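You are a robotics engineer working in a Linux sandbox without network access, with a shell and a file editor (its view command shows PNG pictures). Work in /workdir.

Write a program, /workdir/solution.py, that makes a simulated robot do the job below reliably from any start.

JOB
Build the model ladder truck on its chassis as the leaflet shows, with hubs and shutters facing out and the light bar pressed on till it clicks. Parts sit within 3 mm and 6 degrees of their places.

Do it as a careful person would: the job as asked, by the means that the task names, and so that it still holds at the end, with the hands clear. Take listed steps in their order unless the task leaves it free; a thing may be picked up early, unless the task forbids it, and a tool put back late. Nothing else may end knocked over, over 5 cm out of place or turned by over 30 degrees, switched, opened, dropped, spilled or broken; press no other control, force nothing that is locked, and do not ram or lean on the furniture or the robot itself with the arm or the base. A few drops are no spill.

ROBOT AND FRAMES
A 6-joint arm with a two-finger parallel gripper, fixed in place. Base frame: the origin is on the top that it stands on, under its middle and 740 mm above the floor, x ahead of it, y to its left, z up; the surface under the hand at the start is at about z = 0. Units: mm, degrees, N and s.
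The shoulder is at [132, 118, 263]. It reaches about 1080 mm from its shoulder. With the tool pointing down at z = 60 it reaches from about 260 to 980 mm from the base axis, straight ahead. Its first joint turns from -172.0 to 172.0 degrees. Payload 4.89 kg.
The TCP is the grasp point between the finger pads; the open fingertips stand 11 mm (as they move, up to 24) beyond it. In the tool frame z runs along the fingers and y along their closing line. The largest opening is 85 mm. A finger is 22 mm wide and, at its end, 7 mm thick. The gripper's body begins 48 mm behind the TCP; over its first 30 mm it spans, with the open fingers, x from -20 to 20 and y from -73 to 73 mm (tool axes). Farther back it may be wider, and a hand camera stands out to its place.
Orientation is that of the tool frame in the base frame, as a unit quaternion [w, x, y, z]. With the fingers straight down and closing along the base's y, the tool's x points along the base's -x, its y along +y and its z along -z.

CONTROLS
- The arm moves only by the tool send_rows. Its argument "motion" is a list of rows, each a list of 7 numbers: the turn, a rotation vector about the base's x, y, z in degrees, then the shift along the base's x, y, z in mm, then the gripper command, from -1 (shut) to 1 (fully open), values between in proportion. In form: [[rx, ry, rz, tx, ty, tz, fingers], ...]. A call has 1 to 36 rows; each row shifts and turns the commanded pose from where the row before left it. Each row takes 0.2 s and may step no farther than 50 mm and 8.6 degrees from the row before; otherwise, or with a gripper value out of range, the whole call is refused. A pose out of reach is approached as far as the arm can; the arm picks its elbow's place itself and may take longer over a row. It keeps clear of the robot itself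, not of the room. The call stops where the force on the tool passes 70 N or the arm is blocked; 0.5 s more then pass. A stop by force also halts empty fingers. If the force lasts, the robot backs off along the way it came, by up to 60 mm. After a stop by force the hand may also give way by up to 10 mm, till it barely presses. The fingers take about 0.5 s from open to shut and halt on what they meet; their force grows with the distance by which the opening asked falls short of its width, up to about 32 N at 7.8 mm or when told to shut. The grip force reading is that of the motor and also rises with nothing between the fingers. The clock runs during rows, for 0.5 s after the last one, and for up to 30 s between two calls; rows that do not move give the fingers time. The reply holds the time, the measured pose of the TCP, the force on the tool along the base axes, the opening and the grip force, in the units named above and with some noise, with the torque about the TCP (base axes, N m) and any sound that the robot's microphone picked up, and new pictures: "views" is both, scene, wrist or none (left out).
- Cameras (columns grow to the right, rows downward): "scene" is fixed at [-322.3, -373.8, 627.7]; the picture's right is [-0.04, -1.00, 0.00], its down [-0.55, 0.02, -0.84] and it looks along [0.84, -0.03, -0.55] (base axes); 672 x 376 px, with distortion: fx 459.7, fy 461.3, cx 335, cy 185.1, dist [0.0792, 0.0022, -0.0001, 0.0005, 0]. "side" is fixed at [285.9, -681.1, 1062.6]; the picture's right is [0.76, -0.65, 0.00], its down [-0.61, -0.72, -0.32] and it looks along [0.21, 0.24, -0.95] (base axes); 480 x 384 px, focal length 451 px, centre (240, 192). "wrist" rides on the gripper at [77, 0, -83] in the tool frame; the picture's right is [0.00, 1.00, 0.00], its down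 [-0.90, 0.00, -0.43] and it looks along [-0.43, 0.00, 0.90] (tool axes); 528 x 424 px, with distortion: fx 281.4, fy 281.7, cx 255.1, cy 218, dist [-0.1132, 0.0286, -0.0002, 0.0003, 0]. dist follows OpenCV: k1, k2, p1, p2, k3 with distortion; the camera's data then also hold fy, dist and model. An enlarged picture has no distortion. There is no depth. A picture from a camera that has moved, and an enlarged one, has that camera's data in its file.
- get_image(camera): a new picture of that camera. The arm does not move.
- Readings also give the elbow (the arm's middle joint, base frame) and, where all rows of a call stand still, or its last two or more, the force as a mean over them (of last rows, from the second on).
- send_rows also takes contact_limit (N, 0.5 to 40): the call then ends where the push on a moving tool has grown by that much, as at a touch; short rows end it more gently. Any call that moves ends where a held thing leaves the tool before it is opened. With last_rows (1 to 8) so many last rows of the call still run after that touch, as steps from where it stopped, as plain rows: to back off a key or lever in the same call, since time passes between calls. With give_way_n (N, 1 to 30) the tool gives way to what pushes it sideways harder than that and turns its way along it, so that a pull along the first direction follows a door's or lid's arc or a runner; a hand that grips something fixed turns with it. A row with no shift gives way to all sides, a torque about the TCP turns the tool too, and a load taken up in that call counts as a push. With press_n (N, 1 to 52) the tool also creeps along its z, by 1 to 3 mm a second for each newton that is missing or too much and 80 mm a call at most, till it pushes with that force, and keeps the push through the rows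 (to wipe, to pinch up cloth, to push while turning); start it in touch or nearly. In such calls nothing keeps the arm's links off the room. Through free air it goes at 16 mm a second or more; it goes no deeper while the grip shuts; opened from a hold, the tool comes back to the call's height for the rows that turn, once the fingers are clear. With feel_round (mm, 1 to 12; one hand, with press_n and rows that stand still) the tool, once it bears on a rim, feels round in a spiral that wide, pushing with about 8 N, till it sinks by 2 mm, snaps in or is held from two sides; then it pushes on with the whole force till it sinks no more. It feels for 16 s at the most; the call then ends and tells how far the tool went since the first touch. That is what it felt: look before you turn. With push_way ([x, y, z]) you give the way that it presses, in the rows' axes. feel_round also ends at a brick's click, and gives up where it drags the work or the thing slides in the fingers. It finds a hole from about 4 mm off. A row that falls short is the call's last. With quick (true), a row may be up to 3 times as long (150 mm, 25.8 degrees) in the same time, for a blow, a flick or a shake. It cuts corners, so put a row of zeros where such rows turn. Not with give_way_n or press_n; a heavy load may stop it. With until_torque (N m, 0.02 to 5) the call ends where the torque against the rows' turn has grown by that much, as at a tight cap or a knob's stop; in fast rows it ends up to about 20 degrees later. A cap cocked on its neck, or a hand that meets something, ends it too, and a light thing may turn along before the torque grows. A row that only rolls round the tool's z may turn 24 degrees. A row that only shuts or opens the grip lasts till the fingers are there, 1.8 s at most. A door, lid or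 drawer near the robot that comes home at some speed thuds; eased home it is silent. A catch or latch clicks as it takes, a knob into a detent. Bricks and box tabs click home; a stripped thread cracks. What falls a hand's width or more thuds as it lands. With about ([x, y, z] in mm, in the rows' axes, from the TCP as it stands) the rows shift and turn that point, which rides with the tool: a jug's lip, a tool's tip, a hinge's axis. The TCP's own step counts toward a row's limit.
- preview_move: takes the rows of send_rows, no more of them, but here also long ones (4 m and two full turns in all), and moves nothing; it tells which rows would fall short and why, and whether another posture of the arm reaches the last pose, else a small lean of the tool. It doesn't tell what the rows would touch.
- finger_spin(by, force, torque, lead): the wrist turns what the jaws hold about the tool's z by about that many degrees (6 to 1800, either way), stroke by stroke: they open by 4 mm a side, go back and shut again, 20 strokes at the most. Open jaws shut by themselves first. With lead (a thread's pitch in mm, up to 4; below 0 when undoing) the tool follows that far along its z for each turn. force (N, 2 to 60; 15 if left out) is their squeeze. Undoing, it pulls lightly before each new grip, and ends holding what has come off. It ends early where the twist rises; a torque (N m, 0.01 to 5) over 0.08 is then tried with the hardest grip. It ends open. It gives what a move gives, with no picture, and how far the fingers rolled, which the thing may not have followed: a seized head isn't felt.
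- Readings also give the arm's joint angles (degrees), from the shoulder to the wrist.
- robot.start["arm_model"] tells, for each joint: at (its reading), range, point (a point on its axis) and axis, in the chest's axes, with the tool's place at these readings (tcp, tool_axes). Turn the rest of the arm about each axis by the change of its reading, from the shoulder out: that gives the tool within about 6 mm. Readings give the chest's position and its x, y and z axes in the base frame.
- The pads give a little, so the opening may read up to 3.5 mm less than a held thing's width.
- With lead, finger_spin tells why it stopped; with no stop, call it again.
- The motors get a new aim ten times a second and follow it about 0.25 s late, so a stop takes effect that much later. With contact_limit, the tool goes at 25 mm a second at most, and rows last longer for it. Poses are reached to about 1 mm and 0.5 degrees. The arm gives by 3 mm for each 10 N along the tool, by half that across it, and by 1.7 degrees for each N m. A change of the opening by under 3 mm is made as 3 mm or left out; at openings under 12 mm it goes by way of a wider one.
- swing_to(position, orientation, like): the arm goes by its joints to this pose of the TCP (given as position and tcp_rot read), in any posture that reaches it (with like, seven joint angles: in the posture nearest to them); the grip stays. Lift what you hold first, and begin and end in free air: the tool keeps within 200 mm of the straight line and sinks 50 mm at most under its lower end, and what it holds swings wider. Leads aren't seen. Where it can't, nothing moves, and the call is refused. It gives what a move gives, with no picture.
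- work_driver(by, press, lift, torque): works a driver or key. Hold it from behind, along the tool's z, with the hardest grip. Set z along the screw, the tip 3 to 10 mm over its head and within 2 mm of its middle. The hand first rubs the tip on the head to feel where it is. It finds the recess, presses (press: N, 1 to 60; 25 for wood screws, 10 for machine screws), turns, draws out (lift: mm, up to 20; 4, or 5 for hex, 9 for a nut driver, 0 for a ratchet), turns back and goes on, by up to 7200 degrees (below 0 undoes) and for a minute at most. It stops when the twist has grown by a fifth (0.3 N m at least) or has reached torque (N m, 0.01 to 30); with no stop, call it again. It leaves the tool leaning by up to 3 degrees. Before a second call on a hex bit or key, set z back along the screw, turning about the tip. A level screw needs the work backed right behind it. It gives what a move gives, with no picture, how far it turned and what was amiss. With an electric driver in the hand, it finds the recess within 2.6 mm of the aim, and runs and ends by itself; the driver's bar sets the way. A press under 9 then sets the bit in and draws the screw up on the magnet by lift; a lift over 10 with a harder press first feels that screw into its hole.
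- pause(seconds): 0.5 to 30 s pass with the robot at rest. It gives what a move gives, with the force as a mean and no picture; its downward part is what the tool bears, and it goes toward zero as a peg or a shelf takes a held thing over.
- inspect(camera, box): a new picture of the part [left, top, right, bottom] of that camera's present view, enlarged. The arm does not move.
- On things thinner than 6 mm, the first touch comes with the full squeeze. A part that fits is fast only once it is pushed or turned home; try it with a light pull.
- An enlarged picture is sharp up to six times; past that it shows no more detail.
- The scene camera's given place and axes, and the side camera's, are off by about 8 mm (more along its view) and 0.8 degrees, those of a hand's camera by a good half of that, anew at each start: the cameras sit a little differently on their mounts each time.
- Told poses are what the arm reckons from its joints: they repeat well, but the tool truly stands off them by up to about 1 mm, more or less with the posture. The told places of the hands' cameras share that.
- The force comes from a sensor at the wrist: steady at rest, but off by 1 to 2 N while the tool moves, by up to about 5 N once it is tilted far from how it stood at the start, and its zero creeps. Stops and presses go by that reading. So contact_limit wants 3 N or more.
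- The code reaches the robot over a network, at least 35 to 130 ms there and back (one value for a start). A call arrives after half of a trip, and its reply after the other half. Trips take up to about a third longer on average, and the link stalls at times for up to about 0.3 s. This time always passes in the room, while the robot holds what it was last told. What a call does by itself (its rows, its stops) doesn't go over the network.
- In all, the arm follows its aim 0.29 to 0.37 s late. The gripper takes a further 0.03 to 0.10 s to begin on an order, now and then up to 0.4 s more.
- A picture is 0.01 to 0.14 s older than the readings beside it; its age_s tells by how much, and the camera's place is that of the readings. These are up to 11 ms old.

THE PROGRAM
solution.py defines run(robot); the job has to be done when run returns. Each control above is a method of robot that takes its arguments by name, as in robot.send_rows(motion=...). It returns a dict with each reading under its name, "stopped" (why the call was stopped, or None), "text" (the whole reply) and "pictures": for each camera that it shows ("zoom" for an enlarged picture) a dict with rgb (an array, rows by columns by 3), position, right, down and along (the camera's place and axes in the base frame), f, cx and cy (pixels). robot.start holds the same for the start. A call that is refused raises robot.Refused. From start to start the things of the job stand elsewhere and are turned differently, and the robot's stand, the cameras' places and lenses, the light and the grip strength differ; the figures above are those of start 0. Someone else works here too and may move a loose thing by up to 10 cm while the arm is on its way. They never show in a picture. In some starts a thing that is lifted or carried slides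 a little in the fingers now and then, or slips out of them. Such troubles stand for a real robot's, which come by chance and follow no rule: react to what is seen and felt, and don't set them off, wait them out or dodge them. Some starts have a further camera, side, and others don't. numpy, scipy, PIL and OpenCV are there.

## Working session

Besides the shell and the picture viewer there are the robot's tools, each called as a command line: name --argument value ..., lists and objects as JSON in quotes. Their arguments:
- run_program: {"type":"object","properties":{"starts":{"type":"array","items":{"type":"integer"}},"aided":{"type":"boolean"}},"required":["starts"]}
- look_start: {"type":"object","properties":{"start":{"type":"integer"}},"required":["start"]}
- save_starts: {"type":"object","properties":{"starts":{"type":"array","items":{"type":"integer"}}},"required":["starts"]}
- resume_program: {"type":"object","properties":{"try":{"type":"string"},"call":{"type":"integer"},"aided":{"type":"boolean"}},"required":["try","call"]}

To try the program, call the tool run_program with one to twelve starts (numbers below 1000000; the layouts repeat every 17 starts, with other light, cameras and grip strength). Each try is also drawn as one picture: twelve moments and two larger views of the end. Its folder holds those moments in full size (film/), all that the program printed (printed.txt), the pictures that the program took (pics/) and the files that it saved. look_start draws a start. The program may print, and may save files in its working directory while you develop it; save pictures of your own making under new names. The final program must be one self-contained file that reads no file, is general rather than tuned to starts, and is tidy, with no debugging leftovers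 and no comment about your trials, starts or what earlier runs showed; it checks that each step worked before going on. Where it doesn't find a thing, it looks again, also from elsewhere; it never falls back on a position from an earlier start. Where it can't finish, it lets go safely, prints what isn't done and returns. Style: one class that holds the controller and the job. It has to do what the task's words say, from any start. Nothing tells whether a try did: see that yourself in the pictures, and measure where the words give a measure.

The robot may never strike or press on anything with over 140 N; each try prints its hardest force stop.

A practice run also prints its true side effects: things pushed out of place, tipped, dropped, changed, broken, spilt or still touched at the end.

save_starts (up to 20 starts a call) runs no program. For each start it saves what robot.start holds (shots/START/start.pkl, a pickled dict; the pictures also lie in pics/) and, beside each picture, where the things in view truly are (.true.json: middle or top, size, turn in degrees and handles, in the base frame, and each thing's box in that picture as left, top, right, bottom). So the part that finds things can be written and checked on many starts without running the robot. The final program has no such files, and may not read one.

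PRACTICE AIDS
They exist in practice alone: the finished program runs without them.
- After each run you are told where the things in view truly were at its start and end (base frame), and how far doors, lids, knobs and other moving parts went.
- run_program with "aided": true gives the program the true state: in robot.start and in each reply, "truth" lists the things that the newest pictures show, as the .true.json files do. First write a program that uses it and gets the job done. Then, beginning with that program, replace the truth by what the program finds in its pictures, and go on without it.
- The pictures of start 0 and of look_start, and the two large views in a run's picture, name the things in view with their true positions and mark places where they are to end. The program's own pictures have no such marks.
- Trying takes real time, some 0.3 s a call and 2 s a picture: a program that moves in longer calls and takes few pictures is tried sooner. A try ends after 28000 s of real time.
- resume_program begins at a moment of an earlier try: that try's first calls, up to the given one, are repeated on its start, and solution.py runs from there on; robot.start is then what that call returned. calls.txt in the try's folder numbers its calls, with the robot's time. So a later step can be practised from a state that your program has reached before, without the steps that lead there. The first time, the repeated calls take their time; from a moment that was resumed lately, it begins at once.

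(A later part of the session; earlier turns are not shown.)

```bash
cd /workdir; cat dev/geom.py dev/kit.py
```

```text
import itertools
from types import SimpleNamespace as Record

import cv2
import numpy as np
from scipy import ndimage
from scipy.spatial.transform import Rotation


# ---------------------------------------------------------------- poses

def turn(axis, degrees):
    """Rotation matrix about 'x', 'y', 'z' or about a vector."""
    if isinstance(axis, str):
        axis = np.eye(3)["xyz".index(axis)]
    return cv2.Rodrigues(unit(axis) * np.radians(degrees))[0]


def unit(v):
    v = np.asarray(v, float)
    return v / np.maximum(np.linalg.norm(v, axis=-1, keepdims=True), 1e-12)


def pose(position=(0, 0, 0), rotation=None):
    T = np.eye(4)
    T[:3, 3] = position
    if rotation is not None:
        T[:3, :3] = rotation
    return T


def inverse(T):
    return pose(-T[:3, :3].T @ T[:3, 3], T[:3, :3].T)


def apply(T, points):
    return np.asarray(points, float) @ T[:3, :3].T + T[:3, 3]


def shifted(T, offset):
    return pose(T[:3, 3] + offset, T[:3, :3])


def rotation_vector(R):
    return Rotation.from_matrix(R).as_rotvec()


def nudged(T, step):
    """T turned about its own origin by step[:3] (radians) and shifted by step[3:]."""
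    return pose(T[:3, 3] + step[3:], cv2.Rodrigues(np.array(step[:3], float))[0] @ T[:3, :3])


def difference(A, B):
    """The step that nudges B onto A."""
    return np.r_[rotation_vector(A[:3, :3] @ B[:3, :3].T), A[:3, 3] - B[:3, 3]]


def apart(A, B):
    """Distance (mm) and angle (degrees) between two poses."""
    step = difference(A, B)
    return np.linalg.norm(step[3:]), np.degrees(np.linalg.norm(step[:3]))


def heading(v):
    return np.degrees(np.arctan2(v[1], v[0]))


def wrapped(degrees):
    return (degrees + 180.0) % 360.0 - 180.0


# ---------------------------------------------------------------- shapes

def solid(rings, colour, bevel=0.0, place=None):
    """A convex solid through stacked counter-clockwise polygons, with rounded edges."""
    rings = np.asarray(rings, float)
    if place is not None:
        rings = apply(place, rings)
    levels, n = rings.shape[:2]
    normals = [-unit(np.cross(rings[0, 1] - rings[0, 0], rings[0, 2] - rings[0, 1]))]
    normals.append(-normals[0])
    offsets = [normals[0] @ rings[0, 0], normals[1] @ rings[-1, 0]]
    edges = []
    for k, i in itertools.product(range(levels), range(n)):
        j = (i + 1) % n
        face = 2 + k * n + i
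        edges.append((rings[k, i], rings[k, j], face - n if k else 0, face if k < levels - 1 else 1))
        if k < levels - 1:
            normals.append(unit(np.cross(rings[k, j] - rings[k, i], rings[k + 1, i] - rings[k, i])))
            offsets.append(normals[-1] @ rings[k, i])
            edges.append((rings[k, j], rings[k + 1, j], face, 2 + k * n + j))
    return Record(normals=np.array(normals), offsets=np.array(offsets), edges=edges,
                  corners=rings.reshape(-1, 3), colour=colour, bevel=bevel)


def prism(outline, z, colour, bevel=0.0, place=None):
    return solid([[(x, y, h) for x, y in outline] for h in sorted(z)], colour, bevel, place)


def box(x, y, z, colour, bevel=0.0):
    """A box; a single number stands for the span from -n to n."""
    (x0, x1), (y0, y1), z = [sorted(s) if np.ndim(s) else (-s, s) for s in (x, y, z)]
    return prism([(x0, y0), (x1, y0), (x1, y1), (x0, y1)], z, colour, bevel)


def lathe(profile, colour, place=None, sides=20):
    """A turned solid from (radius, height) pairs."""
    a = (np.arange(sides) + 0.5) * 2 * np.pi / sides
    return solid([np.c_[r * np.cos(a), r * np.sin(a), np.full(sides, h)] for r, h in profile],
                 colour, 0.0, place)


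def peg(x, y, z, colour, radius=2.5, height=6.0, chamfer=1.2, rotation=None):
    return lathe([(radius, 0), (radius, height - chamfer), (radius - chamfer, height)],
                 colour, pose((x, y, z), rotation), 16)


def placed(body, T):
    """A solid carried to another frame."""
    normals = body.normals @ T[:3, :3].T
    return Record(normals=normals, offsets=body.offsets + normals @ T[:3, 3], corners=apply(T, body.corners),
                  edges=[(apply(T, a), apply(T, b), left, right) for a, b, left, right in body.edges],
                  colour=body.colour, bevel=body.bevel)


def shape(*solids):
    """Join solids into one model that can be projected and hit by rays."""
    first = np.cumsum([0] + [len(s.offsets) for s in solids])
    edges = [(a, b, fa + k, fb + k, s.bevel) for s, k in zip(solids, first) for a, b, fa, fb in s.edges]
    start, end, left, right, bevel = (np.array(column) for column in zip(*edges))
    normals = np.vstack([s.normals for s in solids])
    corners = np.vstack([s.corners for s in solids])
    low, high = corners.min(0), corners.max(0)
    return Record(solids=solids, first=first, normals=normals, corners=corners,
                  offsets=np.concatenate([s.offsets for s in solids]),
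                  colour=np.repeat([s.colour for s in solids], np.diff(first)),
                  start=start, end=end, left=left, right=right, bevel=bevel,
                  sharp=np.sum(normals[left] * normals[right], 1) < 0.88,
                  low=low, high=high, middle=(low + high) / 2, radius=np.linalg.norm(high - low) / 2,
                  centres=np.array([(s.corners.min(0) + s.corners.max(0)) / 2 for s in solids]),
                  radii=np.array([np.linalg.norm(np.ptp(s.corners, axis=0)) / 2 for s in solids]))


def cast(model, T, origin, rays):
    """Distance to the first hit (inf for none) and its face, for unit rays from one origin."""
    origin = (origin - T[:3, 3]) @ T[:3, :3]
    rays = rays @ T[:3, :3]
    distance, face = np.full(len(rays), np.inf), np.full(len(rays), -1)
    towards = model.centres - origin
    near = np.sum(towards ** 2, 1) - (rays @ towards.T) ** 2 < model.radii ** 2
    for k in np.flatnonzero(near.any(0)):
        body, index = model.solids[k], np.flatnonzero(near[:, k])
        slope = rays[index] @ body.normals.T
        slope[np.abs(slope) < 1e-9] = 1e-9
        t = (body.offsets - body.normals @ origin) / slope
        entries = np.where(slope < 0, t, -np.inf)
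        which = entries.argmax(1)
        entry = entries[np.arange(len(index)), which]
        hit = (entry < np.where(slope > 0, t, np.inf).min(1)) & (entry > 0) & (entry < distance[index])
        distance[index[hit]] = entry[hit]
        face[index[hit]] = which[hit] + model.first[k]
    return distance, face


def cast_all(bodies, origin, rays):
    """Distance to the first of several (model, pose) bodies along each ray."""
    distance = np.full(len(rays), np.inf)
    for model, T in bodies:
        towards = apply(T, model.middle) - origin
        near = towards @ towards - (rays @ towards) ** 2 < model.radius ** 2
        if near.any():
            distance[near] = np.minimum(distance[near], cast(model, T, origin, rays[near])[0])
    return distance


# ---------------------------------------------------------------- pictures

def make_view(picture):
    """An undistorted picture with its camera; integer coordinates are pixel centres."""
    rgb, f = picture["rgb"], picture["f"]
    centre = np.array([picture["cx"], picture["cy"]]) - 0.5
    if "dist" in picture:
        lens = np.array([[f, 0, centre[0]], [0, picture.get("fy", f), centre[1]], [0, 0, 1]])
        ideal = np.array([[f, 0, centre[0]], [0, f, centre[1]], [0, 0, 1]])
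        maps = cv2.initUndistortRectifyMap(lens, np.array(picture["dist"], float), None, ideal,
                                           rgb.shape[1::-1], cv2.CV_32FC1)
        rgb = cv2.remap(rgb, *maps, cv2.INTER_CUBIC, borderMode=cv2.BORDER_REPLICATE)
    u, _, v = np.linalg.svd(np.array([picture["right"], picture["down"], picture["along"]], float).T)
    camera = pose(picture["position"], u @ v)
    tone = cv2.GaussianBlur(np.sqrt(rgb.astype(np.float32) + 8) * 16, (0, 0), 0.8)
    return Record(rgb=rgb, tone=tone, f=f, centre=centre, size=np.array(rgb.shape[1::-1]),
                  told=camera, camera=camera, blockers=[])


def project(view, points):
    """Pixels and depths of points."""
    q = (np.asarray(points, float) - view.camera[:3, 3]) @ view.camera[:3, :3]
    return view.centre + view.f * q[..., :2] / np.maximum(q[..., 2:], 1e-6), q[..., 2]


def sight(view, pixels):
    """Unit rays through pixels."""
    q = (np.asarray(pixels, float) - view.centre) / view.f
    return unit(np.concatenate([q, np.ones_like(q[..., :1])], -1)) @ view.camera[:3, :3].T


def inside(view, pixels, margin=0):
    return np.all((pixels >= margin) & (pixels <= view.size - 1 - margin), -1)


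def sample(image, pixels):
    flat = np.asarray(pixels, np.float32).reshape(-1, 2)
    padded = np.resize(flat, (-(-len(flat) // 1024), 1024, 2))
    values = cv2.remap(image, padded, None, cv2.INTER_LINEAR, borderMode=cv2.BORDER_REPLICATE)
    return values.reshape(-1, *image.shape[2:])[:len(flat)].reshape(*np.shape(pixels)[:-1], *image.shape[2:])


# ---------------------------------------------------------------- fitting models to edges

def edge_points(model, origin, edge, share):
    """Where rounded edges show from the origin, in the model's frame."""
    along = model.end[edge] - model.start[edge]
    points = model.start[edge] + share[:, None] * along
    a, b = model.normals[model.left[edge]], model.normals[model.right[edge]]
    ray = unit(points - origin)
    crease = (np.sum(a * ray, 1) < 0) & (np.sum(b * ray, 1) < 0)
    outward = unit(np.cross(along, ray))
    outward *= np.sign(np.sum(outward * (a + b), 1))[:, None]
    outward[crease] = unit(a + b)[crease]
    axis = (a + b) / (1 + np.sum(a * b, 1))[:, None]
    return points + model.bevel[edge, None] * (outward - axis), unit(along), crease


def visible_edges(view, model, T, spacing, others=()):
    """Points spread over the edges that the view shows of the model at T."""
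    eye = view.camera[:3, 3]
    origin = (eye - T[:3, 3]) @ T[:3, :3]
    facing = model.normals @ origin > model.offsets
    a, b = facing[model.left], facing[model.right]
    edges = np.flatnonzero((a != b) | (a & model.sharp))
    ends = project(view, apply(T, np.stack([model.start[edges], model.end[edges]])))[0]
    run = np.r_[0, np.cumsum(np.minimum(np.linalg.norm(ends[1] - ends[0], axis=1), 4000))]
    stations = np.arange(spacing / 2, run[-1], spacing)
    slot = np.searchsorted(run, stations) - 1
    edge, share = edges[slot], (stations - run[slot]) / np.diff(run)[slot]
    local, along, crease = edge_points(model, origin, edge, share)
    points = apply(T, local)
    pixels, depth = project(view, points)
    keep = np.flatnonzero(inside(view, pixels, 4) & (depth > 20))
    points, pixels, depth = points[keep], pixels[keep], depth[keep]
    tangent = unit(project(view, points + along[keep] @ T[:3, :3].T * 0.1)[0] - pixels)
    normal = np.c_[-tangent[:, 1], tangent[:, 0]]
    reach = np.linalg.norm(points - eye, axis=1)
    bevel = model.bevel[edge[keep]]
    aside = normal * ((0.12 + 0.45 * bevel) * view.f / depth)[:, None]
    distance, face = cast(model, T, eye, sight(view, np.vstack([pixels - aside, pixels + aside])))
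    distance, face = distance.reshape(2, -1), face.reshape(2, -1)
    own = (face == model.left[edge[keep]]) | (face == model.right[edge[keep]])
    covered = (distance < reach - 1.5 - 2 * bevel) & ~own
    level = np.sum(model.normals[face[0]] * model.normals[face[1]], 1) > 0.88
    step = np.abs(np.minimum(distance[0], 1e6) - np.minimum(distance[1], 1e6)) > 2.0
    colour = np.where(face >= 0, model.colour[face], -1)
    shows = ~covered.any(0) & (face >= 0).any(0) & (~level | step | (colour[0] != colour[1]))
    shows &= own.any(0) | (np.abs(distance - reach) < 1.0).any(0)
    for offset in (-3, 3):
        rays = sight(view, pixels + offset * normal)
        shows &= cast_all(list(view.blockers) + list(others), eye, rays) > reach - 1.0
    keep = keep[shows]
    return Record(local=local[keep], normal=normal[shows], colour=colour[:, shows].T, face=face[:, shows].T,
                  edge=edge[keep], share=share[keep], crease=crease[keep])


def edge_profiles(view, pixels, normal, reach):
    """Colour and contrast across edges, at steps of one pixel out to either side."""
    steps = np.arange(-reach - 2, reach + 3)
    tangent = np.c_[normal[:, 1], -normal[:, 0]]
    line = pixels[:, None] + steps[:, None] * normal[:, None]
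    tone = sum(sample(view.tone, line + k * tangent[:, None]) for k in (-1.5, 0, 1.5)) / 3
    across = np.linalg.norm(tone[:, 2:] - tone[:, :-2], axis=2) / 2
    return tone, across


def find_edges(view, pixels, normal, reach, count=4):
    """The clearest edges along each normal: their offsets (pixels) and weights."""
    _, contrast = edge_profiles(view, pixels, normal, reach)
    before, middle, after = contrast[:, :-2], contrast[:, 1:-1], contrast[:, 2:]
    peaks = np.where((middle >= before) & (middle > after) & (middle > 1.5), middle, 0)
    best = np.argsort(-peaks, 1)[:, :count]
    before, middle, after, height = (np.take_along_axis(c, best, 1) for c in (before, middle, after, peaks))
    offset = best - reach + 0.5 * (after - before) / np.maximum(2 * middle - before - after, 1e-6) * (height > 0)
    return offset, height ** 2 / (height ** 2 + 6.0 ** 2) * (height / np.maximum(height[:, :1], 1e-6)) ** 0.5


def match_edges(view, model, T, reach, spacing, others=()):
    """Pair the model's visible edges with candidates in the picture."""
    match = visible_edges(view, model, T, spacing, others)
    match.view = view
    if len(match.local):
        pixels = project(view, apply(T, match.local))[0]
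        offset, match.weight = find_edges(view, pixels, match.normal, reach)
        match.found = np.sum(pixels * match.normal, 1)[:, None] + offset
    return match


def edge_errors(match, points, tolerance):
    """Error (pixels), weight and the error's gradient for each matched point."""
    view = match.view
    pixels, depth = project(view, points)
    error = match.found - np.sum(pixels * match.normal, 1)[:, None]
    weight = match.weight * np.exp(-0.5 * (error / tolerance) ** 2)
    total = weight.sum(1)
    error = np.sum(weight * error, 1) / np.maximum(total, 1e-12)
    lateral = np.sum((pixels - view.centre) * match.normal, 1)
    gradient = np.c_[view.f * match.normal, -lateral] / depth[:, None] @ view.camera[:3, :3].T
    return error, total / (total + 0.15), gradient
from geom import *


# ---------------------------------------------------------------- the kit
# Each part has its origin in the middle of its underside; mounted, its x points to the truck's rear.

COLOURS = 9
BLACK, SILVER, WHITE, RED, BLUE, YELLOW, TAN, GREY, CHROME = range(COLOURS)
SIDES = (1, -1)
FRONT_AXLE, REAR_AXLE = -72.0, 52.0


def spans(*extents):
    return np.array([sorted(s) if np.ndim(s) else (-s, s) for s in extents], float)


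def blocks(*extents):
    """Boxes for clearance checks; the rows of each are its middle, half size and three axes."""
    limits = [spans(*e) for e in extents]
    return np.array([np.vstack([s.mean(1), np.ptp(s, axis=1) / 2, np.eye(3)]) for s in limits])


def kind(model, extents, holds=(), alike=(), **details):
    """A kind of part: its looks, its bulk, the pairs of faces to hold it by, the turns that leave it alike."""
    record = Record(model=model, bulk=blocks(*extents), alike=[np.eye(4), *alike],
                    holds=[Record(axis="xyz".index(axis), patch=spans(*patch)) for axis, *patch in holds],
                    entry=6.0, way=np.array([0.0, 0.0, -1.0]), let_go=0.0, mistakes=[])
    vars(record).update(details)
    return record


def about(axis, *angles, point=(0, 0, 0)):
    return [pose(point - turn(axis, a) @ point, turn(axis, a)) for a in angles]


def chassis_kind():
    base, frame, nose = (145, 55, (0, 14)), ((-102, 110), 17, (23.5, 44)), ((-121, -100), 17, (23.5, 30))
    outriggers = [((x - 9, x + 9), (17 * k, 29 * k), (28, 44)) for x in (5, 99) for k in SIDES]
    pegs = [(x, 0, 44) for x in (-88, -56, 17, 87)]
    pegs += [(x, y * k, z) for x, y, z in [(-24, 10, 44), (5, 22.3, 44), (99, 22.3, 44), (-112, 11, 30)] for k in SIDES]
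    axles = [(x, k) for x in (FRONT_AXLE, REAR_AXLE) for k in SIDES]
    model = shape(box(*base, GREY, 0.5), box(145, (-49.8, -46.6), (14, 14.05), YELLOW),
                  box(145, (46.6, 49.8), (14, 14.05), WHITE),
                  *[box(*e, BLACK, 0.5) for e in [frame, nose, *outriggers]], *[peg(*p, SILVER) for p in pegs],
                  *[peg(x, 17 * k, 29, SILVER, height=10.6, rotation=turn("x", -90 * k)) for x, k in axles])
    studs = [((x - 2.5, x + 2.5), (y - 2.5, y + 2.5), (z, z + 6)) for x, y, z in pegs]
    stubs = [((x - 2.5, x + 2.5), (17 * k, 27.6 * k), (26.5, 31.5)) for x, k in axles]
    return kind(model, [base, frame, nose, *outriggers, *studs, *stubs], mistakes=about("z", 180))


def wheel_kind():
    axle = pose((0, 0, 14), turn("x", 90))
    model = shape(lathe([(12.7, -6.5), (14, -5.2), (14, 5.2), (12.7, 6.5)], BLACK, axle, 32),
                  lathe([(9, 6.5), (9, 6.6)], CHROME, axle), lathe([(3.8, 6.6), (3.8, 7)], CHROME, axle))
    return kind(model, [(14, 6.5, (0, 28))], [("x", 14, 5.2, (9, 19))],
                about("y", *range(15, 360, 15), point=np.array([0, 0, 14])),
                mistakes=about("z", 180), way=np.array([0.0, 1.0, 0.0]), entry=10.0)


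def cradle_kind():
    walls = [(17.3, (7.2 * k, 12.15 * k), (0, 5.8)) for k in SIDES]
    walls += [((12.3 * k, 17.3 * k), 12.15, (0, 5.8)) for k in SIDES]
    return kind(shape(*[box(*e, TAN) for e in walls]), [(17.3, 12.15, (0, 5.8))], alike=about("z", 180))


def bumper_kind():
    outline = [(9, -29), (9, 29), (-4, 29), (-9, 23), (-9, -23), (-4, -29)]
    model = shape(prism(outline, (0, 12), SILVER, 0.3), peg(0, -20, 12, SILVER, 2.0, chamfer=1.1))
    return kind(model, [(9, 29, (0, 12)), (2, (-22, -18), (12, 18))],
                [("y", (-4, 9), 29, (0, 12)), ("x", 9, 23, (0, 12))], mistakes=about("z", 180))


def floor_kind():
    plate, step, dash = (30, 29, (0, 3)), (26.5, 25.3, (3, 8.6)), ((-24, -19), 22, (8.6, 20.2))
    seats = [e for x in (0.3, 22.2) for e in [((x - 14, x), 21, (8.6, 14.6)), ((x - 4, x), 21, (14.6, 29))]]
    model = shape(box(*plate, GREY, 0.3), box(*step, GREY, 0.7), box(*dash, BLACK, 1.0),
                  *[box(*e, TAN, 1.0) for e in seats])
    return kind(model, [plate, step, dash, ((-13.7, 22.2), 21, (8.6, 29))],
                [("y", *step), ("x", *step), ("y", *plate)], mistakes=about("z", 90, 180, 270))


def shell_kind():
    walls = [((27.1, 30), 29, (0, 38)), ((-30, -27.1), 29, (0, 18.7)), ((-30, -27.1), 29, (33, 38))]
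    for k in SIDES:
        y = (26.1 * k, 29 * k)
        walls += [(30, y, (0, 18.7)), (30, y, (33, 38)), ((-30, -27.1), (25 * k, 29 * k), (0, 38))]
        walls += [(x, y, (0, 38)) for x in [(-30, -24.2), (-1, 3.8), (24.2, 30)]]
    model = shape(*[box(*e, RED) for e in walls], box((-30.3, -30), 14, (1.3, 14.5), SILVER),
                  *[box(29.8, (29 * k, 29.05 * k), (1.8, 5), WHITE) for k in SIDES])
    body = (30, 29, (0, 38))
    return kind(model, [body], [("y", *body), ("x", *body)], mistakes=about("z", 90, 180, 270))


def bell_kind():
    profile = [(8.7, 0), (8.7, 1), (6.2, 5), (5.6, 8.4), (5.6, 12.8), (3.7, 16.3)]
    model = shape(*[lathe(profile[i:i + 2], YELLOW) for i in range(5)], lathe([(1.85, 16.3), (1.85, 18.3)], YELLOW))
    return kind(model, [(8.7, 8.7, (0, 6.5)), (5.6, 5.6, (6.5, 18.3))], [("y", 5, 5.6, (7, 14))],
                about("z", *range(15, 360, 15)))


def roof_kind():
    plug, slab = (26.5, 25.4, (0, 6)), (30, 29, (6, 12))
    model = shape(box(*plug, WHITE, 0.5), box(*slab, WHITE, 2.0), *[peg(-18, 14 * k, 12, WHITE) for k in SIDES])
    return kind(model, [plug, slab, ((-20.5, -15.5), 16.5, (12, 18))], [("y", *slab), ("x", *slab)],
                mistakes=about("z", 90, 180, 270))


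def house_kind():
    body = (16, 29, (0, 36))
    model = shape(box(*body, SILVER, 0.3), *[peg(0, 9 * k, 36, SILVER, chamfer=1.1) for k in SIDES],
                  *[box(14, (29 * k, 29.05 * k), (2, 34), BLACK) for k in SIDES])
    return kind(model, [body, (2.5, 11.5, (36, 42))], [("y", *body), ("x", *body)], about("z", 180))


def tank_kind():
    body = (58, 15, (0, 28))
    model = shape(box(*body, BLUE, 0.3), *[peg(35 * k, 0, 28, BLUE, chamfer=1.1) for k in SIDES])
    return kind(model, [body, *[((32.5 * k, 37.5 * k), 2.5, (28, 34)) for k in SIDES]],
                [("y", *body), ("z", *body)], about("z", 180))


def locker_kind():
    body = (58, 6.7, (0, 28))
    model = shape(box(*body, RED, 0.3), *[box((x - 18, x + 18), (-6.9, -6.7), (2, 26), SILVER) for x in (-38, 0, 38)])
    return kind(model, [body], [("y", *body), ("z", *body)], mistakes=about("z", 180), let_go=4.0)


def deck_kind():
    body = (58, 29, (0, 9))
    model = shape(box(*body, SILVER, 0.3), peg(32, 0, 9, SILVER, 4.0, chamfer=1.1))
    return kind(model, [body, ((28, 36), 4, (9, 15))], [("y", *body)], mistakes=about("z", 180))


def rest_kind():
    ears = [(6.5, (14.5 * k, 18 * k), (19, 27)) for k in SIDES]
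    model = shape(box(6.5, 18, (0, 19), BLACK, 0.5), *[box(*e, BLACK, 0.7) for e in ears])
    return kind(model, [(6.5, 18, (0, 19)), *ears], [("y", 6.5, 18, (0, 27)), ("x", 6.5, 18, (0, 19))], about("z", 180))


def pivot_kind():
    solids = [lathe([(21, 0), (21, 8)], YELLOW, sides=32), box(12, 18, (8, 17.8), YELLOW, 0.6)]
    for k in SIDES:
        solids.append(box(12, (14.5 * k, 18 * k), (17.8, 20), YELLOW, 0.3))
        for j in SIDES:
            outline = [(2.5 * j, 17.8), (12 * j, 17.8), (12 * j, 29.7), (3.7 * j, 29.7), (2.5 * j, 27.7)][::j]
            solids.append(prism(outline, (14.5 * k, 18 * k), YELLOW, 0.5, pose(rotation=turn("x", 90))))
    upright = (12, 18, (8, 29.7))
    return kind(shape(*solids), [(21, 21, (0, 8)), upright], [("y", *upright), ("x", *upright)], about("z", 180),
                mistakes=about("z", *range(30, 180, 30)))


def lower_ladder_kind():
    body = (84.3, 13.65, (0, 9.3))
    solids = [box(84.3, (10.75 * k, 13.65 * k), (0, 9.3), WHITE, 0.4) for k in SIDES]
    solids += [box((81.2 * k, 84.3 * k), 13.65, (0, 9.3), WHITE, 0.4) for k in SIDES]
    solids += [box((x - 1.5, x + 1.5), 10.75, (0, 2), WHITE) for x in np.linspace(-70, 70, 12)]
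    solids += [lathe([(2, 0), (2, 5)], SILVER, pose((72.2, 13.65 * k, 4.6), turn("x", -90 * k)), 12) for k in SIDES]
    return kind(shape(*solids), [body, ((70.2, 74.2), 18.6, (2.6, 6.6))], [("y", *body), ("z", *body)],
                mistakes=about("z", 180) + [pose((12.7 * k, 0, 0)) for k in SIDES], entry=12.0)


def upper_ladder_kind():
    body = (80.3, 10.05, (0, 14.2))
    solids = [box(80.3, (7.65 * k, 10.05 * k), (0, 14.2), SILVER, 0.4) for k in SIDES]
    solids += [box((x - 1.35, x + 1.35), 7.65, (0, 1.8), SILVER) for x in np.linspace(-79, 79, 13)]
    return kind(shape(*solids), [body], [("y", *body), ("z", *body)], about("z", 180),
                mistakes=[pose((13.2 * k, 0, 0)) for k in SIDES], entry=9.0)


def bar_kind():
    body = (6.4, 24, (0, 13))
    model = shape(box(6.4, 24, (0, 8.2), BLACK, 0.4), box(6.4, 6, (8.2, 13), WHITE, 1.2),
                  *[box(6.4, (6 * k, 24 * k), (8.2, 13), RED, 1.2) for k in SIDES])
    return kind(model, [body], [("y", *body), ("x", *body)], about("z", 180))


KIT = {"chassis": chassis_kind(), "cradle": cradle_kind(), "wheel": wheel_kind(), "bumper": bumper_kind(),
       "cab floor": floor_kind(), "bell": bell_kind(), "cab shell": shell_kind(), "cab roof": roof_kind(),
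       "pump house": house_kind(), "tank": tank_kind(), "locker": locker_kind(), "deck": deck_kind(),
       "ladder rest": rest_kind(), "pivot": pivot_kind(), "lower ladder": lower_ladder_kind(),
       "light bar": bar_kind(), "upper ladder": upper_ladder_kind()}
KIT["cradled wheel"] = kind(shape(*KIT["wheel"].model.solids, *KIT["cradle"].model.solids), [(17.3, 12.15, (0, 28))],
                            mistakes=about("z", 180))

# The leaflet's steps in their order: the part, its place and turn on the chassis, and the part that bears it.
STEPS = [Record(name=name, place=pose(at, turn("z", yaw)), host=host) for name, at, yaw, host in [
    ("wheel", (FRONT_AXLE, -24, 15), 0, None), ("wheel", (REAR_AXLE, -24, 15), 0, None),
    ("wheel", (FRONT_AXLE, 24, 15), 180, None), ("wheel", (REAR_AXLE, 24, 15), 180, None),
    ("bumper", (-112, 0, 30), 0, None), ("cab floor", (-72, 0, 44), 0, None),
    ("bell", (-112, -20, 42), 0, "bumper"), ("cab shell", (-72, 0, 47), 0, "cab floor"),
    ("cab roof", (-72, 0, 79), 0, "cab shell"), ("pump house", (-24, 0, 44), 0, None), ("tank", (52, 0, 44), 0, None),
    ("locker", (52, 22.3, 44), 180, None), ("locker", (52, -22.3, 44), 0, None), ("deck", (52, 0, 72), 0, "tank"),
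    ("ladder rest", (-24, 0, 80), 0, "pump house"), ("pivot", (84, 0, 81), 0, "deck"),
    ("lower ladder", (11.8, 0, 99), 0, None), ("light bar", (-90, 0, 91), 0, "cab roof"),
    ("upper ladder", (11.8, 0, 101), 0, "lower ladder")]]

# Parts are searched for in this order, so that the plain ones cannot be mistaken for the small ones.
SEARCH_ORDER = ["deck", "cab roof", "pump house", "tank", "locker", "cab shell", "cab floor", "lower ladder",
                "upper ladder", "pivot", "wheel", "bumper", "light bar", "bell", "ladder rest"]

MAT_SIZE = np.array([760.0, 330.0, 9.0])
```

```bash
cd /workdir; cat dev/arm.py dev/fit.py dev/grasp.py
```

```text
from kit import *


# ---------------------------------------------------------------- the arm and its hand

DOWN = np.diag([-1.0, 1.0, -1.0])
FULL_OPENING = 85.0
BASE_AXIS, SHOULDER_HEIGHT, ARM_OFFSET = np.array([60.0, 0.0, 0.0]), 263.0, 134.0
ARM_LENGTH, WRIST_LINK, TOOL_LENGTH, ROLL_LIMIT = 817.0, 100.0, 242.0, 173.0


def tip_reach(opening):
    """How far the fingertips stand beyond the TCP."""
    return np.interp(opening, [0, 14, 30, 44, 58, 70, 85], [24.2, 24.4, 23.6, 22.1, 19.6, 16.3, 11.1])


def wrist_of(T):
    """The wrist's place, from the first joint's axis, for one tool pose or a stack of them."""
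    return T[..., :3, 3] - TOOL_LENGTH * T[..., :3, 2] - BASE_AXIS


def cramped(T, refused):
    """A cost for having the wrist near the robot's body; inf near a pose that the arm has refused."""
    wrist = wrist_of(T)
    cost = (np.maximum(340 - np.hypot(wrist[..., 0], wrist[..., 1]), 0) / 50) ** 2
    for other in refused:
        cost = np.where(np.linalg.norm(wrist - wrist_of(other), axis=-1) < 35, np.inf, cost)
    return cost


def posture(T):
    """Reach to spare (mm), first and last joint angle (degrees) for one tool pose or a stack of them."""
    z, wrist = T[..., :3, 2], wrist_of(T)
    radius = np.hypot(wrist[..., 0], wrist[..., 1])
    swing = np.arctan2(wrist[..., 1], wrist[..., 0]) - np.arcsin(ARM_OFFSET / np.maximum(radius, ARM_OFFSET))
    forward = np.stack([np.cos(swing), np.sin(swing), np.zeros_like(swing)], -1)
    link = unit(np.cross(z, np.cross([0, 0, 1], forward)))
    joint = wrist - WRIST_LINK * link
    out = np.sum(joint * forward, -1)
    spare = np.minimum(ARM_LENGTH - np.hypot(out, joint[..., 2] - SHOULDER_HEIGHT), out - 70)
    roll = np.arctan2(np.sum(np.cross(-link, T[..., :3, 0]) * z, -1), np.sum(-link * T[..., :3, 0], -1))
    return spare, np.degrees(swing), np.degrees(roll)


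def reachable(T, spare=4.0):
    left, _, roll = posture(T)
    return (left > spare) & (np.abs(roll) < ROLL_LIMIT)


def lean_and_yaw(T):
    """The tool's lean (a rotation vector) and its yaw, counted on as the wrist joint does."""
    axis = np.cross([0, 0, -1], T[:3, 2])
    lean = unit(axis) * np.arctan2(np.linalg.norm(axis), -T[2, 2])
    yaw = heading(cv2.Rodrigues(lean)[0].T @ -T[:3, 0])
    _, swing, roll = posture(T)
    return lean, swing - roll + wrapped(yaw - swing + roll)


def between(A, B, step, angle):
    """Poses from A to B, both included, along a straight line and within the wrist's range."""
    (lean_a, yaw_a), (lean_b, yaw_b) = lean_and_yaw(A), lean_and_yaw(B)
    turning = abs(yaw_b - yaw_a) + np.degrees(np.linalg.norm(lean_b - lean_a))
    count = int(max(1, np.ceil(apart(A, B)[0] / step), np.ceil(turning / angle)))
    return np.array([pose(A[:3, 3] + s * (B[:3, 3] - A[:3, 3]), cv2.Rodrigues(lean_a + s * (lean_b - lean_a))[0]
                          @ turn("z", yaw_a + s * (yaw_b - yaw_a)) @ DOWN) for s in np.linspace(0, 1, count + 1)])


def steps_along(path):
    """The turns (degrees) and shifts from each pose of a path to the next."""
    steps = [difference(B, A) for A, B in zip(path, path[1:])]
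    return [[*np.degrees(s[:3]).tolist(), *s[3:].tolist()] for s in steps]


def finger_extents(narrow, wide, margin=0.0):
    """The room that the fingers take between two openings."""
    inner, tip = narrow / 2 - margin, tip_reach(narrow) + margin
    return [(half + margin, (k * inner, k * (wide / 2 + thick + margin)), (tip - high, tip - low))
            for k in SIDES for half, thick, low, high in [(11, 7.5, 0, 20), (11, 13, 20, 37), (17, 32, 37, 62)]]


def hand_bulk(narrow, wide):
    """The fingers, gripper body, camera and wrist, in the tool frame."""
    return blocks(*finger_extents(narrow, wide), (20, 73, (-78, tip_reach(narrow) - 60)), (38, 45, (-150, -70)),
                  ((30, 100), 18, (-115, -76)), ((-58, -30), 20, (-105, -60)), (55, 55, (-300, -150)))


def finger_shape(opening):
    return shape(*[box(*e, BLACK) for e in finger_extents(opening, opening, 0.8)])


# ---------------------------------------------------------------- clearances

def moved(T, boxes):
    """Boxes carried by a pose, or by each of a stack of poses."""
    result = boxes @ np.swapaxes(T[..., None, :3, :3], -1, -2)
    result[..., 0, :] += T[..., None, :3, 3]
    result[..., 1, :] = boxes[..., 1, :]
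    return result


def box_gaps(a, b):
    """Separation of paired boxes, negative where they overlap."""
    R = a[:, 2:] @ np.swapaxes(b[:, 2:], 1, 2)
    t = np.einsum("nij,nj->ni", a[:, 2:], b[:, 0] - a[:, 0])
    edges = np.cross(np.eye(3)[:, None], np.swapaxes(R, 1, 2)[:, None]).reshape(-1, 9, 3)
    axes = np.concatenate([np.broadcast_to(np.eye(3), R.shape), np.swapaxes(R, 1, 2), edges], 1)
    length = np.linalg.norm(axes, axis=2)
    gap = (np.abs(axes @ t[..., None]) - np.abs(axes) @ a[:, 1, :, None] - np.abs(axes @ R) @ b[:, 1, :, None])[..., 0]
    return np.where(length > 0.05, gap / np.maximum(length, 0.05), -np.inf).max(1)


def clearance(boxes, obstacles, enough=20.0):
    """The least gap, up to 'enough', between each set of boxes in a stack and the obstacles."""
    flat = boxes.reshape(-1, 5, 3)
    least = np.full(len(flat), float(enough))
    radius = np.linalg.norm(flat[:, 1], axis=1)
    for obstacle in obstacles:
        outside = np.maximum(np.abs((flat[:, 0] - obstacle[0]) @ obstacle[2:].T) - obstacle[1], 0)
        near = np.flatnonzero(np.linalg.norm(outside, axis=1) - radius < least)
        if len(near):
            least[near] = np.minimum(least[near], box_gaps(flat[near], np.broadcast_to(obstacle, (len(near), 5, 3))))
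    return least.reshape(boxes.shape[:-2]).min(-1)


def raised(T, height):
    result = np.array(T)
    result[..., 2, 3] += height
    return result
from arm import *


def spread(tilt, yaw, across, height):
    """How far a pose may be off: degrees about and millimetres along the horizontal and the vertical."""
    return np.r_[np.radians([tilt, tilt, yaw]), across, across, height]


def scale(view, point):
    """Pixels per millimetre at a point."""
    return view.f / max(project(view, point)[1], 20.0)


def matches_for(views, model, T, tolerance, others):
    found = []
    for view in views:
        pixels = max(0.7, tolerance * scale(view, apply(T, model.middle)))
        match = match_edges(view, model, T, int(2.5 * pixels + 2), 6, others)
        match.tolerance, match.floor = pixels, max(pixels, 0.5 * scale(view, apply(T, model.middle)))
        if len(match.local):
            found.append(match)
    return found


def fit(views, model, T, doubt, tolerances, others=(), expected=None):
    """Move the model from T onto the edges in the views; 'doubt' is the spread about the expected pose."""
    expected = T if expected is None else expected
    for tolerance in tolerances:
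        matches = matches_for(views, model, T, tolerance, others)
        for _ in range(4):
            H, b = np.diag(doubt ** -2.0), difference(expected, T) / doubt ** 2
            for match in matches:
                points = apply(T, match.local)
                error, weight, gradient = edge_errors(match, points, match.tolerance)
                J = np.c_[np.cross(points - T[:3, 3], gradient), gradient]
                weight = weight / (4 * match.floor ** 2)
                H, b = H + J.T @ (J * weight[:, None]), b + J.T @ (weight * error)
            T = nudged(T, np.linalg.solve(H, b))
    weights = np.concatenate([[]] + [edge_errors(m, apply(T, m.local), m.tolerance)[1] for m in matches])
    return Record(pose=T, doubt=np.sqrt(np.diag(np.linalg.inv(H))), count=len(weights),
                  support=weights.sum() / (len(weights) + 5))


def calibrate(stations, model, T):
    """The camera's true place on its mount, and the model's pose, from groups of views taken round it."""
    mount, wobble = np.eye(4), np.zeros((len(stations), 6))
    doubt = np.r_[spread(0.3, 5, 20, 10), spread(0.6, 0.6, 5, 6), np.tile(spread(0.03, 0.03, 0.3, 0.3), len(stations))]
    first = T
    for tolerance in (8, 6, 4, 3, 2, 1.4, 1, 0.7, 0.5, 0.35):
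        groups = [matches_for(views, model, T, tolerance, ()) for views in stations]
        for _ in range(3):
            H = np.diag(doubt ** -2.0)
            b = -np.r_[difference(T, first), difference(mount, np.eye(4)), wobble.ravel()] / doubt ** 2
            for k, matches in enumerate(groups):
                for match in matches:
                    points, camera = apply(T, match.local), match.view.camera
                    error, weight, gradient = edge_errors(match, points, match.tolerance)
                    own = -np.c_[np.cross(points - camera[:3, 3], gradient), gradient]
                    J = np.zeros((len(error), len(doubt)))
                    J[:, :6] = np.c_[np.cross(points - T[:3, 3], gradient), gradient]
                    J[:, 6:12] = np.c_[own[:, :3] @ match.view.told[:3, :3], own[:, 3:] @ match.view.told[:3, :3]]
                    J[:, 12 + 6 * k:18 + 6 * k] = own
                    weight = weight / (4 * match.tolerance ** 2)
                    H, b = H + J.T @ (J * weight[:, None]), b + J.T @ (weight * error)
            step = np.linalg.solve(H, b)
            T, mount, wobble = nudged(T, step[:6]), nudged(mount, step[6:12]), wobble + step[12:].reshape(-1, 6)
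            for views, off in zip(stations, wobble):
                for view in views:
                    view.camera = nudged(view.told @ mount, off)
    return mount, T
from detect import *


# ---------------------------------------------------------------- choosing grips

PAD_WIDTH, PAD_LENGTH = 22.0, 37.0
STEEPEST_LEAN, REGRIP_COST = 52.0, 3.0
FINGER_PLAY = (7.0, 4.5, 2.5)


def grips_on(hold, middle):
    """Tool poses that pinch a pair of faces, each with a cost for small contact and a long lever."""
    closing, u, v = np.roll(np.eye(3), -hold.axis, 0)
    centre = hold.patch.mean(1)
    half = np.abs([u, v]) @ np.ptp(hold.patch, axis=1) / 2
    a, b = np.meshgrid(*[np.linspace(-h, h, int(4 * h) + 1)[1::2] for h in half])
    points = a.reshape(-1, 1) * u + b.reshape(-1, 1) * v
    reach = tip_reach(np.ptp(hold.patch[hold.axis]))
    offsets = [k * s for s in (0, 3, 6, 12, 20, 30, 40, 50, 60) for k in SIDES][1:]
    for angle, offset in itertools.product(np.radians(np.arange(0, 360, 10)), offsets):
        along = np.cos(angle) * u + np.sin(angle) * v
        aside = np.cross(closing, along)
        strip = points[np.abs(points @ aside - offset) < PAD_WIDTH / 2]
        if not len(strip):
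            continue
        deep = strip @ along
        for depth in (3.5, 4.8, 6.2, 8, 10.5, 13, 16, 20, 25):
            tip = deep.min() - 0.5 + depth
            touched = strip[(deep < tip) & (deep > tip - PAD_LENGTH)]
            if len(touched) < min(60, 0.7 * len(points)) or tip > deep.max() + 5:
                continue
            lever = np.linalg.norm((centre + touched.mean(0) - middle) * [1, 1, 0.4])
            cost = 130 / len(touched) + lever / 14 + abs(touched.mean(0) @ aside - offset) / 10
            for k in SIDES:
                yield pose(centre + offset * aside + (tip - reach) * along, np.c_[k * aside, k * closing, along]), cost


def grips_of(part):
    """All the ways to hold a kind of part in which the hand meets it only with its pads."""
    if not hasattr(part, "grips"):
        columns = []
        for hold in part.holds:
            poses, cost = (np.array(c) for c in zip(*grips_on(hold, part.model.middle)))
            width = np.ptp(hold.patch[hold.axis])
            free = clearance(moved(poses, hand_bulk(width + 0.8, width + 0.8)), part.bulk, 1.0) > 0.3
            columns.append((poses[free], cost[free], np.full(free.sum(), width)))
        poses, cost, width = (np.concatenate(c) for c in zip(*columns))
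        part.grips = Record(pose=poses, cost=cost, width=width)
    return part.grips


def hand_costs(tools, widths, site, plays, least):
    """Cost of standing the hand at each pose (inf where it does not fit) and the opening to use there."""
    lean = np.degrees(np.arccos(np.clip(-tools[:, 2, 2], -1, 1)))
    cost, opening = np.full(len(tools), np.inf), widths.copy()
    usable = np.flatnonzero(lean < STEEPEST_LEAN)
    usable = usable[reachable(tools[usable]) & reachable(raised(tools[usable], 55.0))]
    for width in np.unique(widths[usable]):
        index = usable[widths[usable] == width]
        index = index[clearance(moved(tools[index], hand_bulk(width, width + 2 * plays[0])), site.ground, 1.0) > 0.7]
        for rank, play in enumerate(plays):
            wide = min(width + 2 * play, FULL_OPENING)
            gap = clearance(moved(tools[index], hand_bulk(width, wide)), site.things, 8.0)
            crowding = np.where(gap > least, 2 / (np.maximum(gap, 0) + 0.6) + 0.5 * rank, np.inf)
            better = crowding < cost[index]
            cost[index[better]], opening[index[better]] = crowding[better], wide
            index = index[gap < 8.0]
    return cost + (lean / 22) ** 2 + cramped(tools, site.refused), opening


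def stand_costs(grips, wanted, places, *surroundings):
    """hand_costs for the wanted grips with the part at each of several places; shape (places, grips)."""
    cost, opening = np.full((2, len(places), len(grips.pose)), np.inf)
    index = np.flatnonzero(wanted)
    tools = (np.array(places)[:, None] @ grips.pose[index]).reshape(-1, 4, 4)
    found = hand_costs(tools, np.tile(grips.width[index], len(places)), *surroundings)
    cost[:, index], opening[:, index] = (f.reshape(len(places), -1) for f in found)
    return cost, opening


def spare_places(part, face, site, near):
    """For each of twelve yaws, a roomy place on the mat where the part could lie on the given face."""
    mat = site.mat
    x, y = np.mgrid[-340:341:20, -120:121:20].reshape(2, -1)
    spots = np.array([mat @ pose((a, b, 0)) for a, b in zip(x, y)])
    spots = spots[np.abs(np.linalg.norm(spots[:, :3, 3] - BASE_AXIS, axis=1) - 580) < 260]
    detour = np.linalg.norm(spots[:, :3, 3] - near, axis=1)
    places = []
    for yaw in range(0, 360, 30):
        options = spots @ pose(rotation=turn("z", yaw)) @ resting(part.model, face)
        extent = np.ptp(part.model.corners @ (inverse(mat) @ options[0])[:2, :3].T, axis=0) / 2
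        on_mat = np.all(np.abs(apply(inverse(mat), spots[:, :3, 3])[:, :2]) + extent < MAT_SIZE[:2] / 2 - 12, 1)
        gap = clearance(moved(options, part.bulk), site.things, 32.0)
        score = np.where(on_mat & (gap > 6), gap - detour / 40, -np.inf)
        if np.isfinite(score.max()):
            places.append(options[score.argmax()])
    return places


def askew(tools, widths, angle):
    """Tool poses turned about the vertical through their fingertips."""
    tips = tools[:, :3, 3] + tools[:, :3, 2] * tip_reach(widths)[:, None]
    result = pose(rotation=turn("z", angle)) @ tools
    result[:, :3, 3] += tips - tips @ turn("z", angle).T
    return result


def askew_costs(part, T, grips, wanted, site):
    """For a part out of square reach: the cost and tool pose of taking it askew, so that it turns in the jaws."""
    cost, tools = np.full(len(grips.pose), np.inf), np.zeros((len(grips.pose), 4, 4))
    index = np.flatnonzero(wanted)
    square, widths = T @ grips.pose[index], grips.width[index]
    for angle in [k * a for a in range(8, 72, 8) for k in SIDES]:
        turned = askew(square, widths, angle)
        price = hand_costs(turned, widths, site, [FULL_OPENING], 2.0)[0] + abs(angle) / 8
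        fits = np.flatnonzero(price < cost[index])
        fits = fits[clearance(moved(turned[fits], hand_bulk(FULL_OPENING, FULL_OPENING)), moved(T, part.bulk), 4.0) > 3]
        for share in (0.33, 0.67, 1.0):
            swung = askew(square[fits], widths[fits], share * angle) @ np.linalg.inv(grips.pose[index[fits]])
            price[fits] += np.clip(1 - clearance(moved(swung, part.bulk), site.things, 2.0), 0, None) / 3
        fits = fits[price[fits] < cost[index[fits]]]
        cost[index[fits]], tools[index[fits]] = price[fits], turned[fits]
    return cost, tools


def plan_move(part, T, seat, site):
    """How to take a part lying at T, and where to: to its seat or, for a new grip, to a spare place."""
    grips = grips_of(part)
    everything = np.ones(len(grips.pose), bool)
    seats = [shifted(seat @ A, [0, 0, part.let_go]) for A in part.alike]
    at_seat = stand_costs(grips, everything, seats, site, [3.5], 0.4)[0]
    direct = grips.cost + at_seat.min(0)
    lying = np.array([T @ A for A in part.alike])
    at_start, opening = stand_costs(grips, everything, lying, site, FINGER_PLAY, 1.2)
    start = at_start.argmin(0), np.arange(len(grips.pose))
    taking, opening, tools = at_start[start], opening[start], lying[start[0]] @ grips.pose
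    total, onward, places = taking + direct, direct, []
    target = [None] * len(total)
    for faces in (FACES[:1], distinct_faces(part)):
        if total.min() < direct.min() + REGRIP_COST + 2:
            break
        if places and np.isfinite(total.min()):
            break
        places = [P for face in faces for P in spare_places(part, face, site, T[:3, 3])]
        if not places:
            continue
        size = part.model.high - part.model.low
        slender = [size[k] / np.delete(size, k).min() for k in np.abs(np.array(places)[:, 2, :3]).argmax(1)]
        at_spare = stand_costs(grips, everything, places, site, FINGER_PLAY[:1], 2.0)[0]
        at_spare += np.array(slender)[:, None] / 8
        for _ in range(3):
            via = at_spare + np.min(at_spare + onward, axis=1, keepdims=True)
            again = 0.5 * grips.cost + via.min(0) + REGRIP_COST
            onward = np.minimum(onward, again)
        if not np.isfinite(taking + again).any():
            taking, tools = askew_costs(part, T, grips, np.isfinite(again), site)
            opening = np.full(len(taking), FULL_OPENING)
        for k in np.flatnonzero(taking + again < total):
            total[k], target[k] = taking[k] + again[k], places[via[:, k].argmin()]
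    k = total.argmin()
    if not np.isfinite(total[k]):
        return None
    return Record(tool=tools[k], grip=grips.pose[k], width=grips.width[k], opening=opening[k], spare=target[k],
                  cost=total[k], start=lying[start[0][k]])
```

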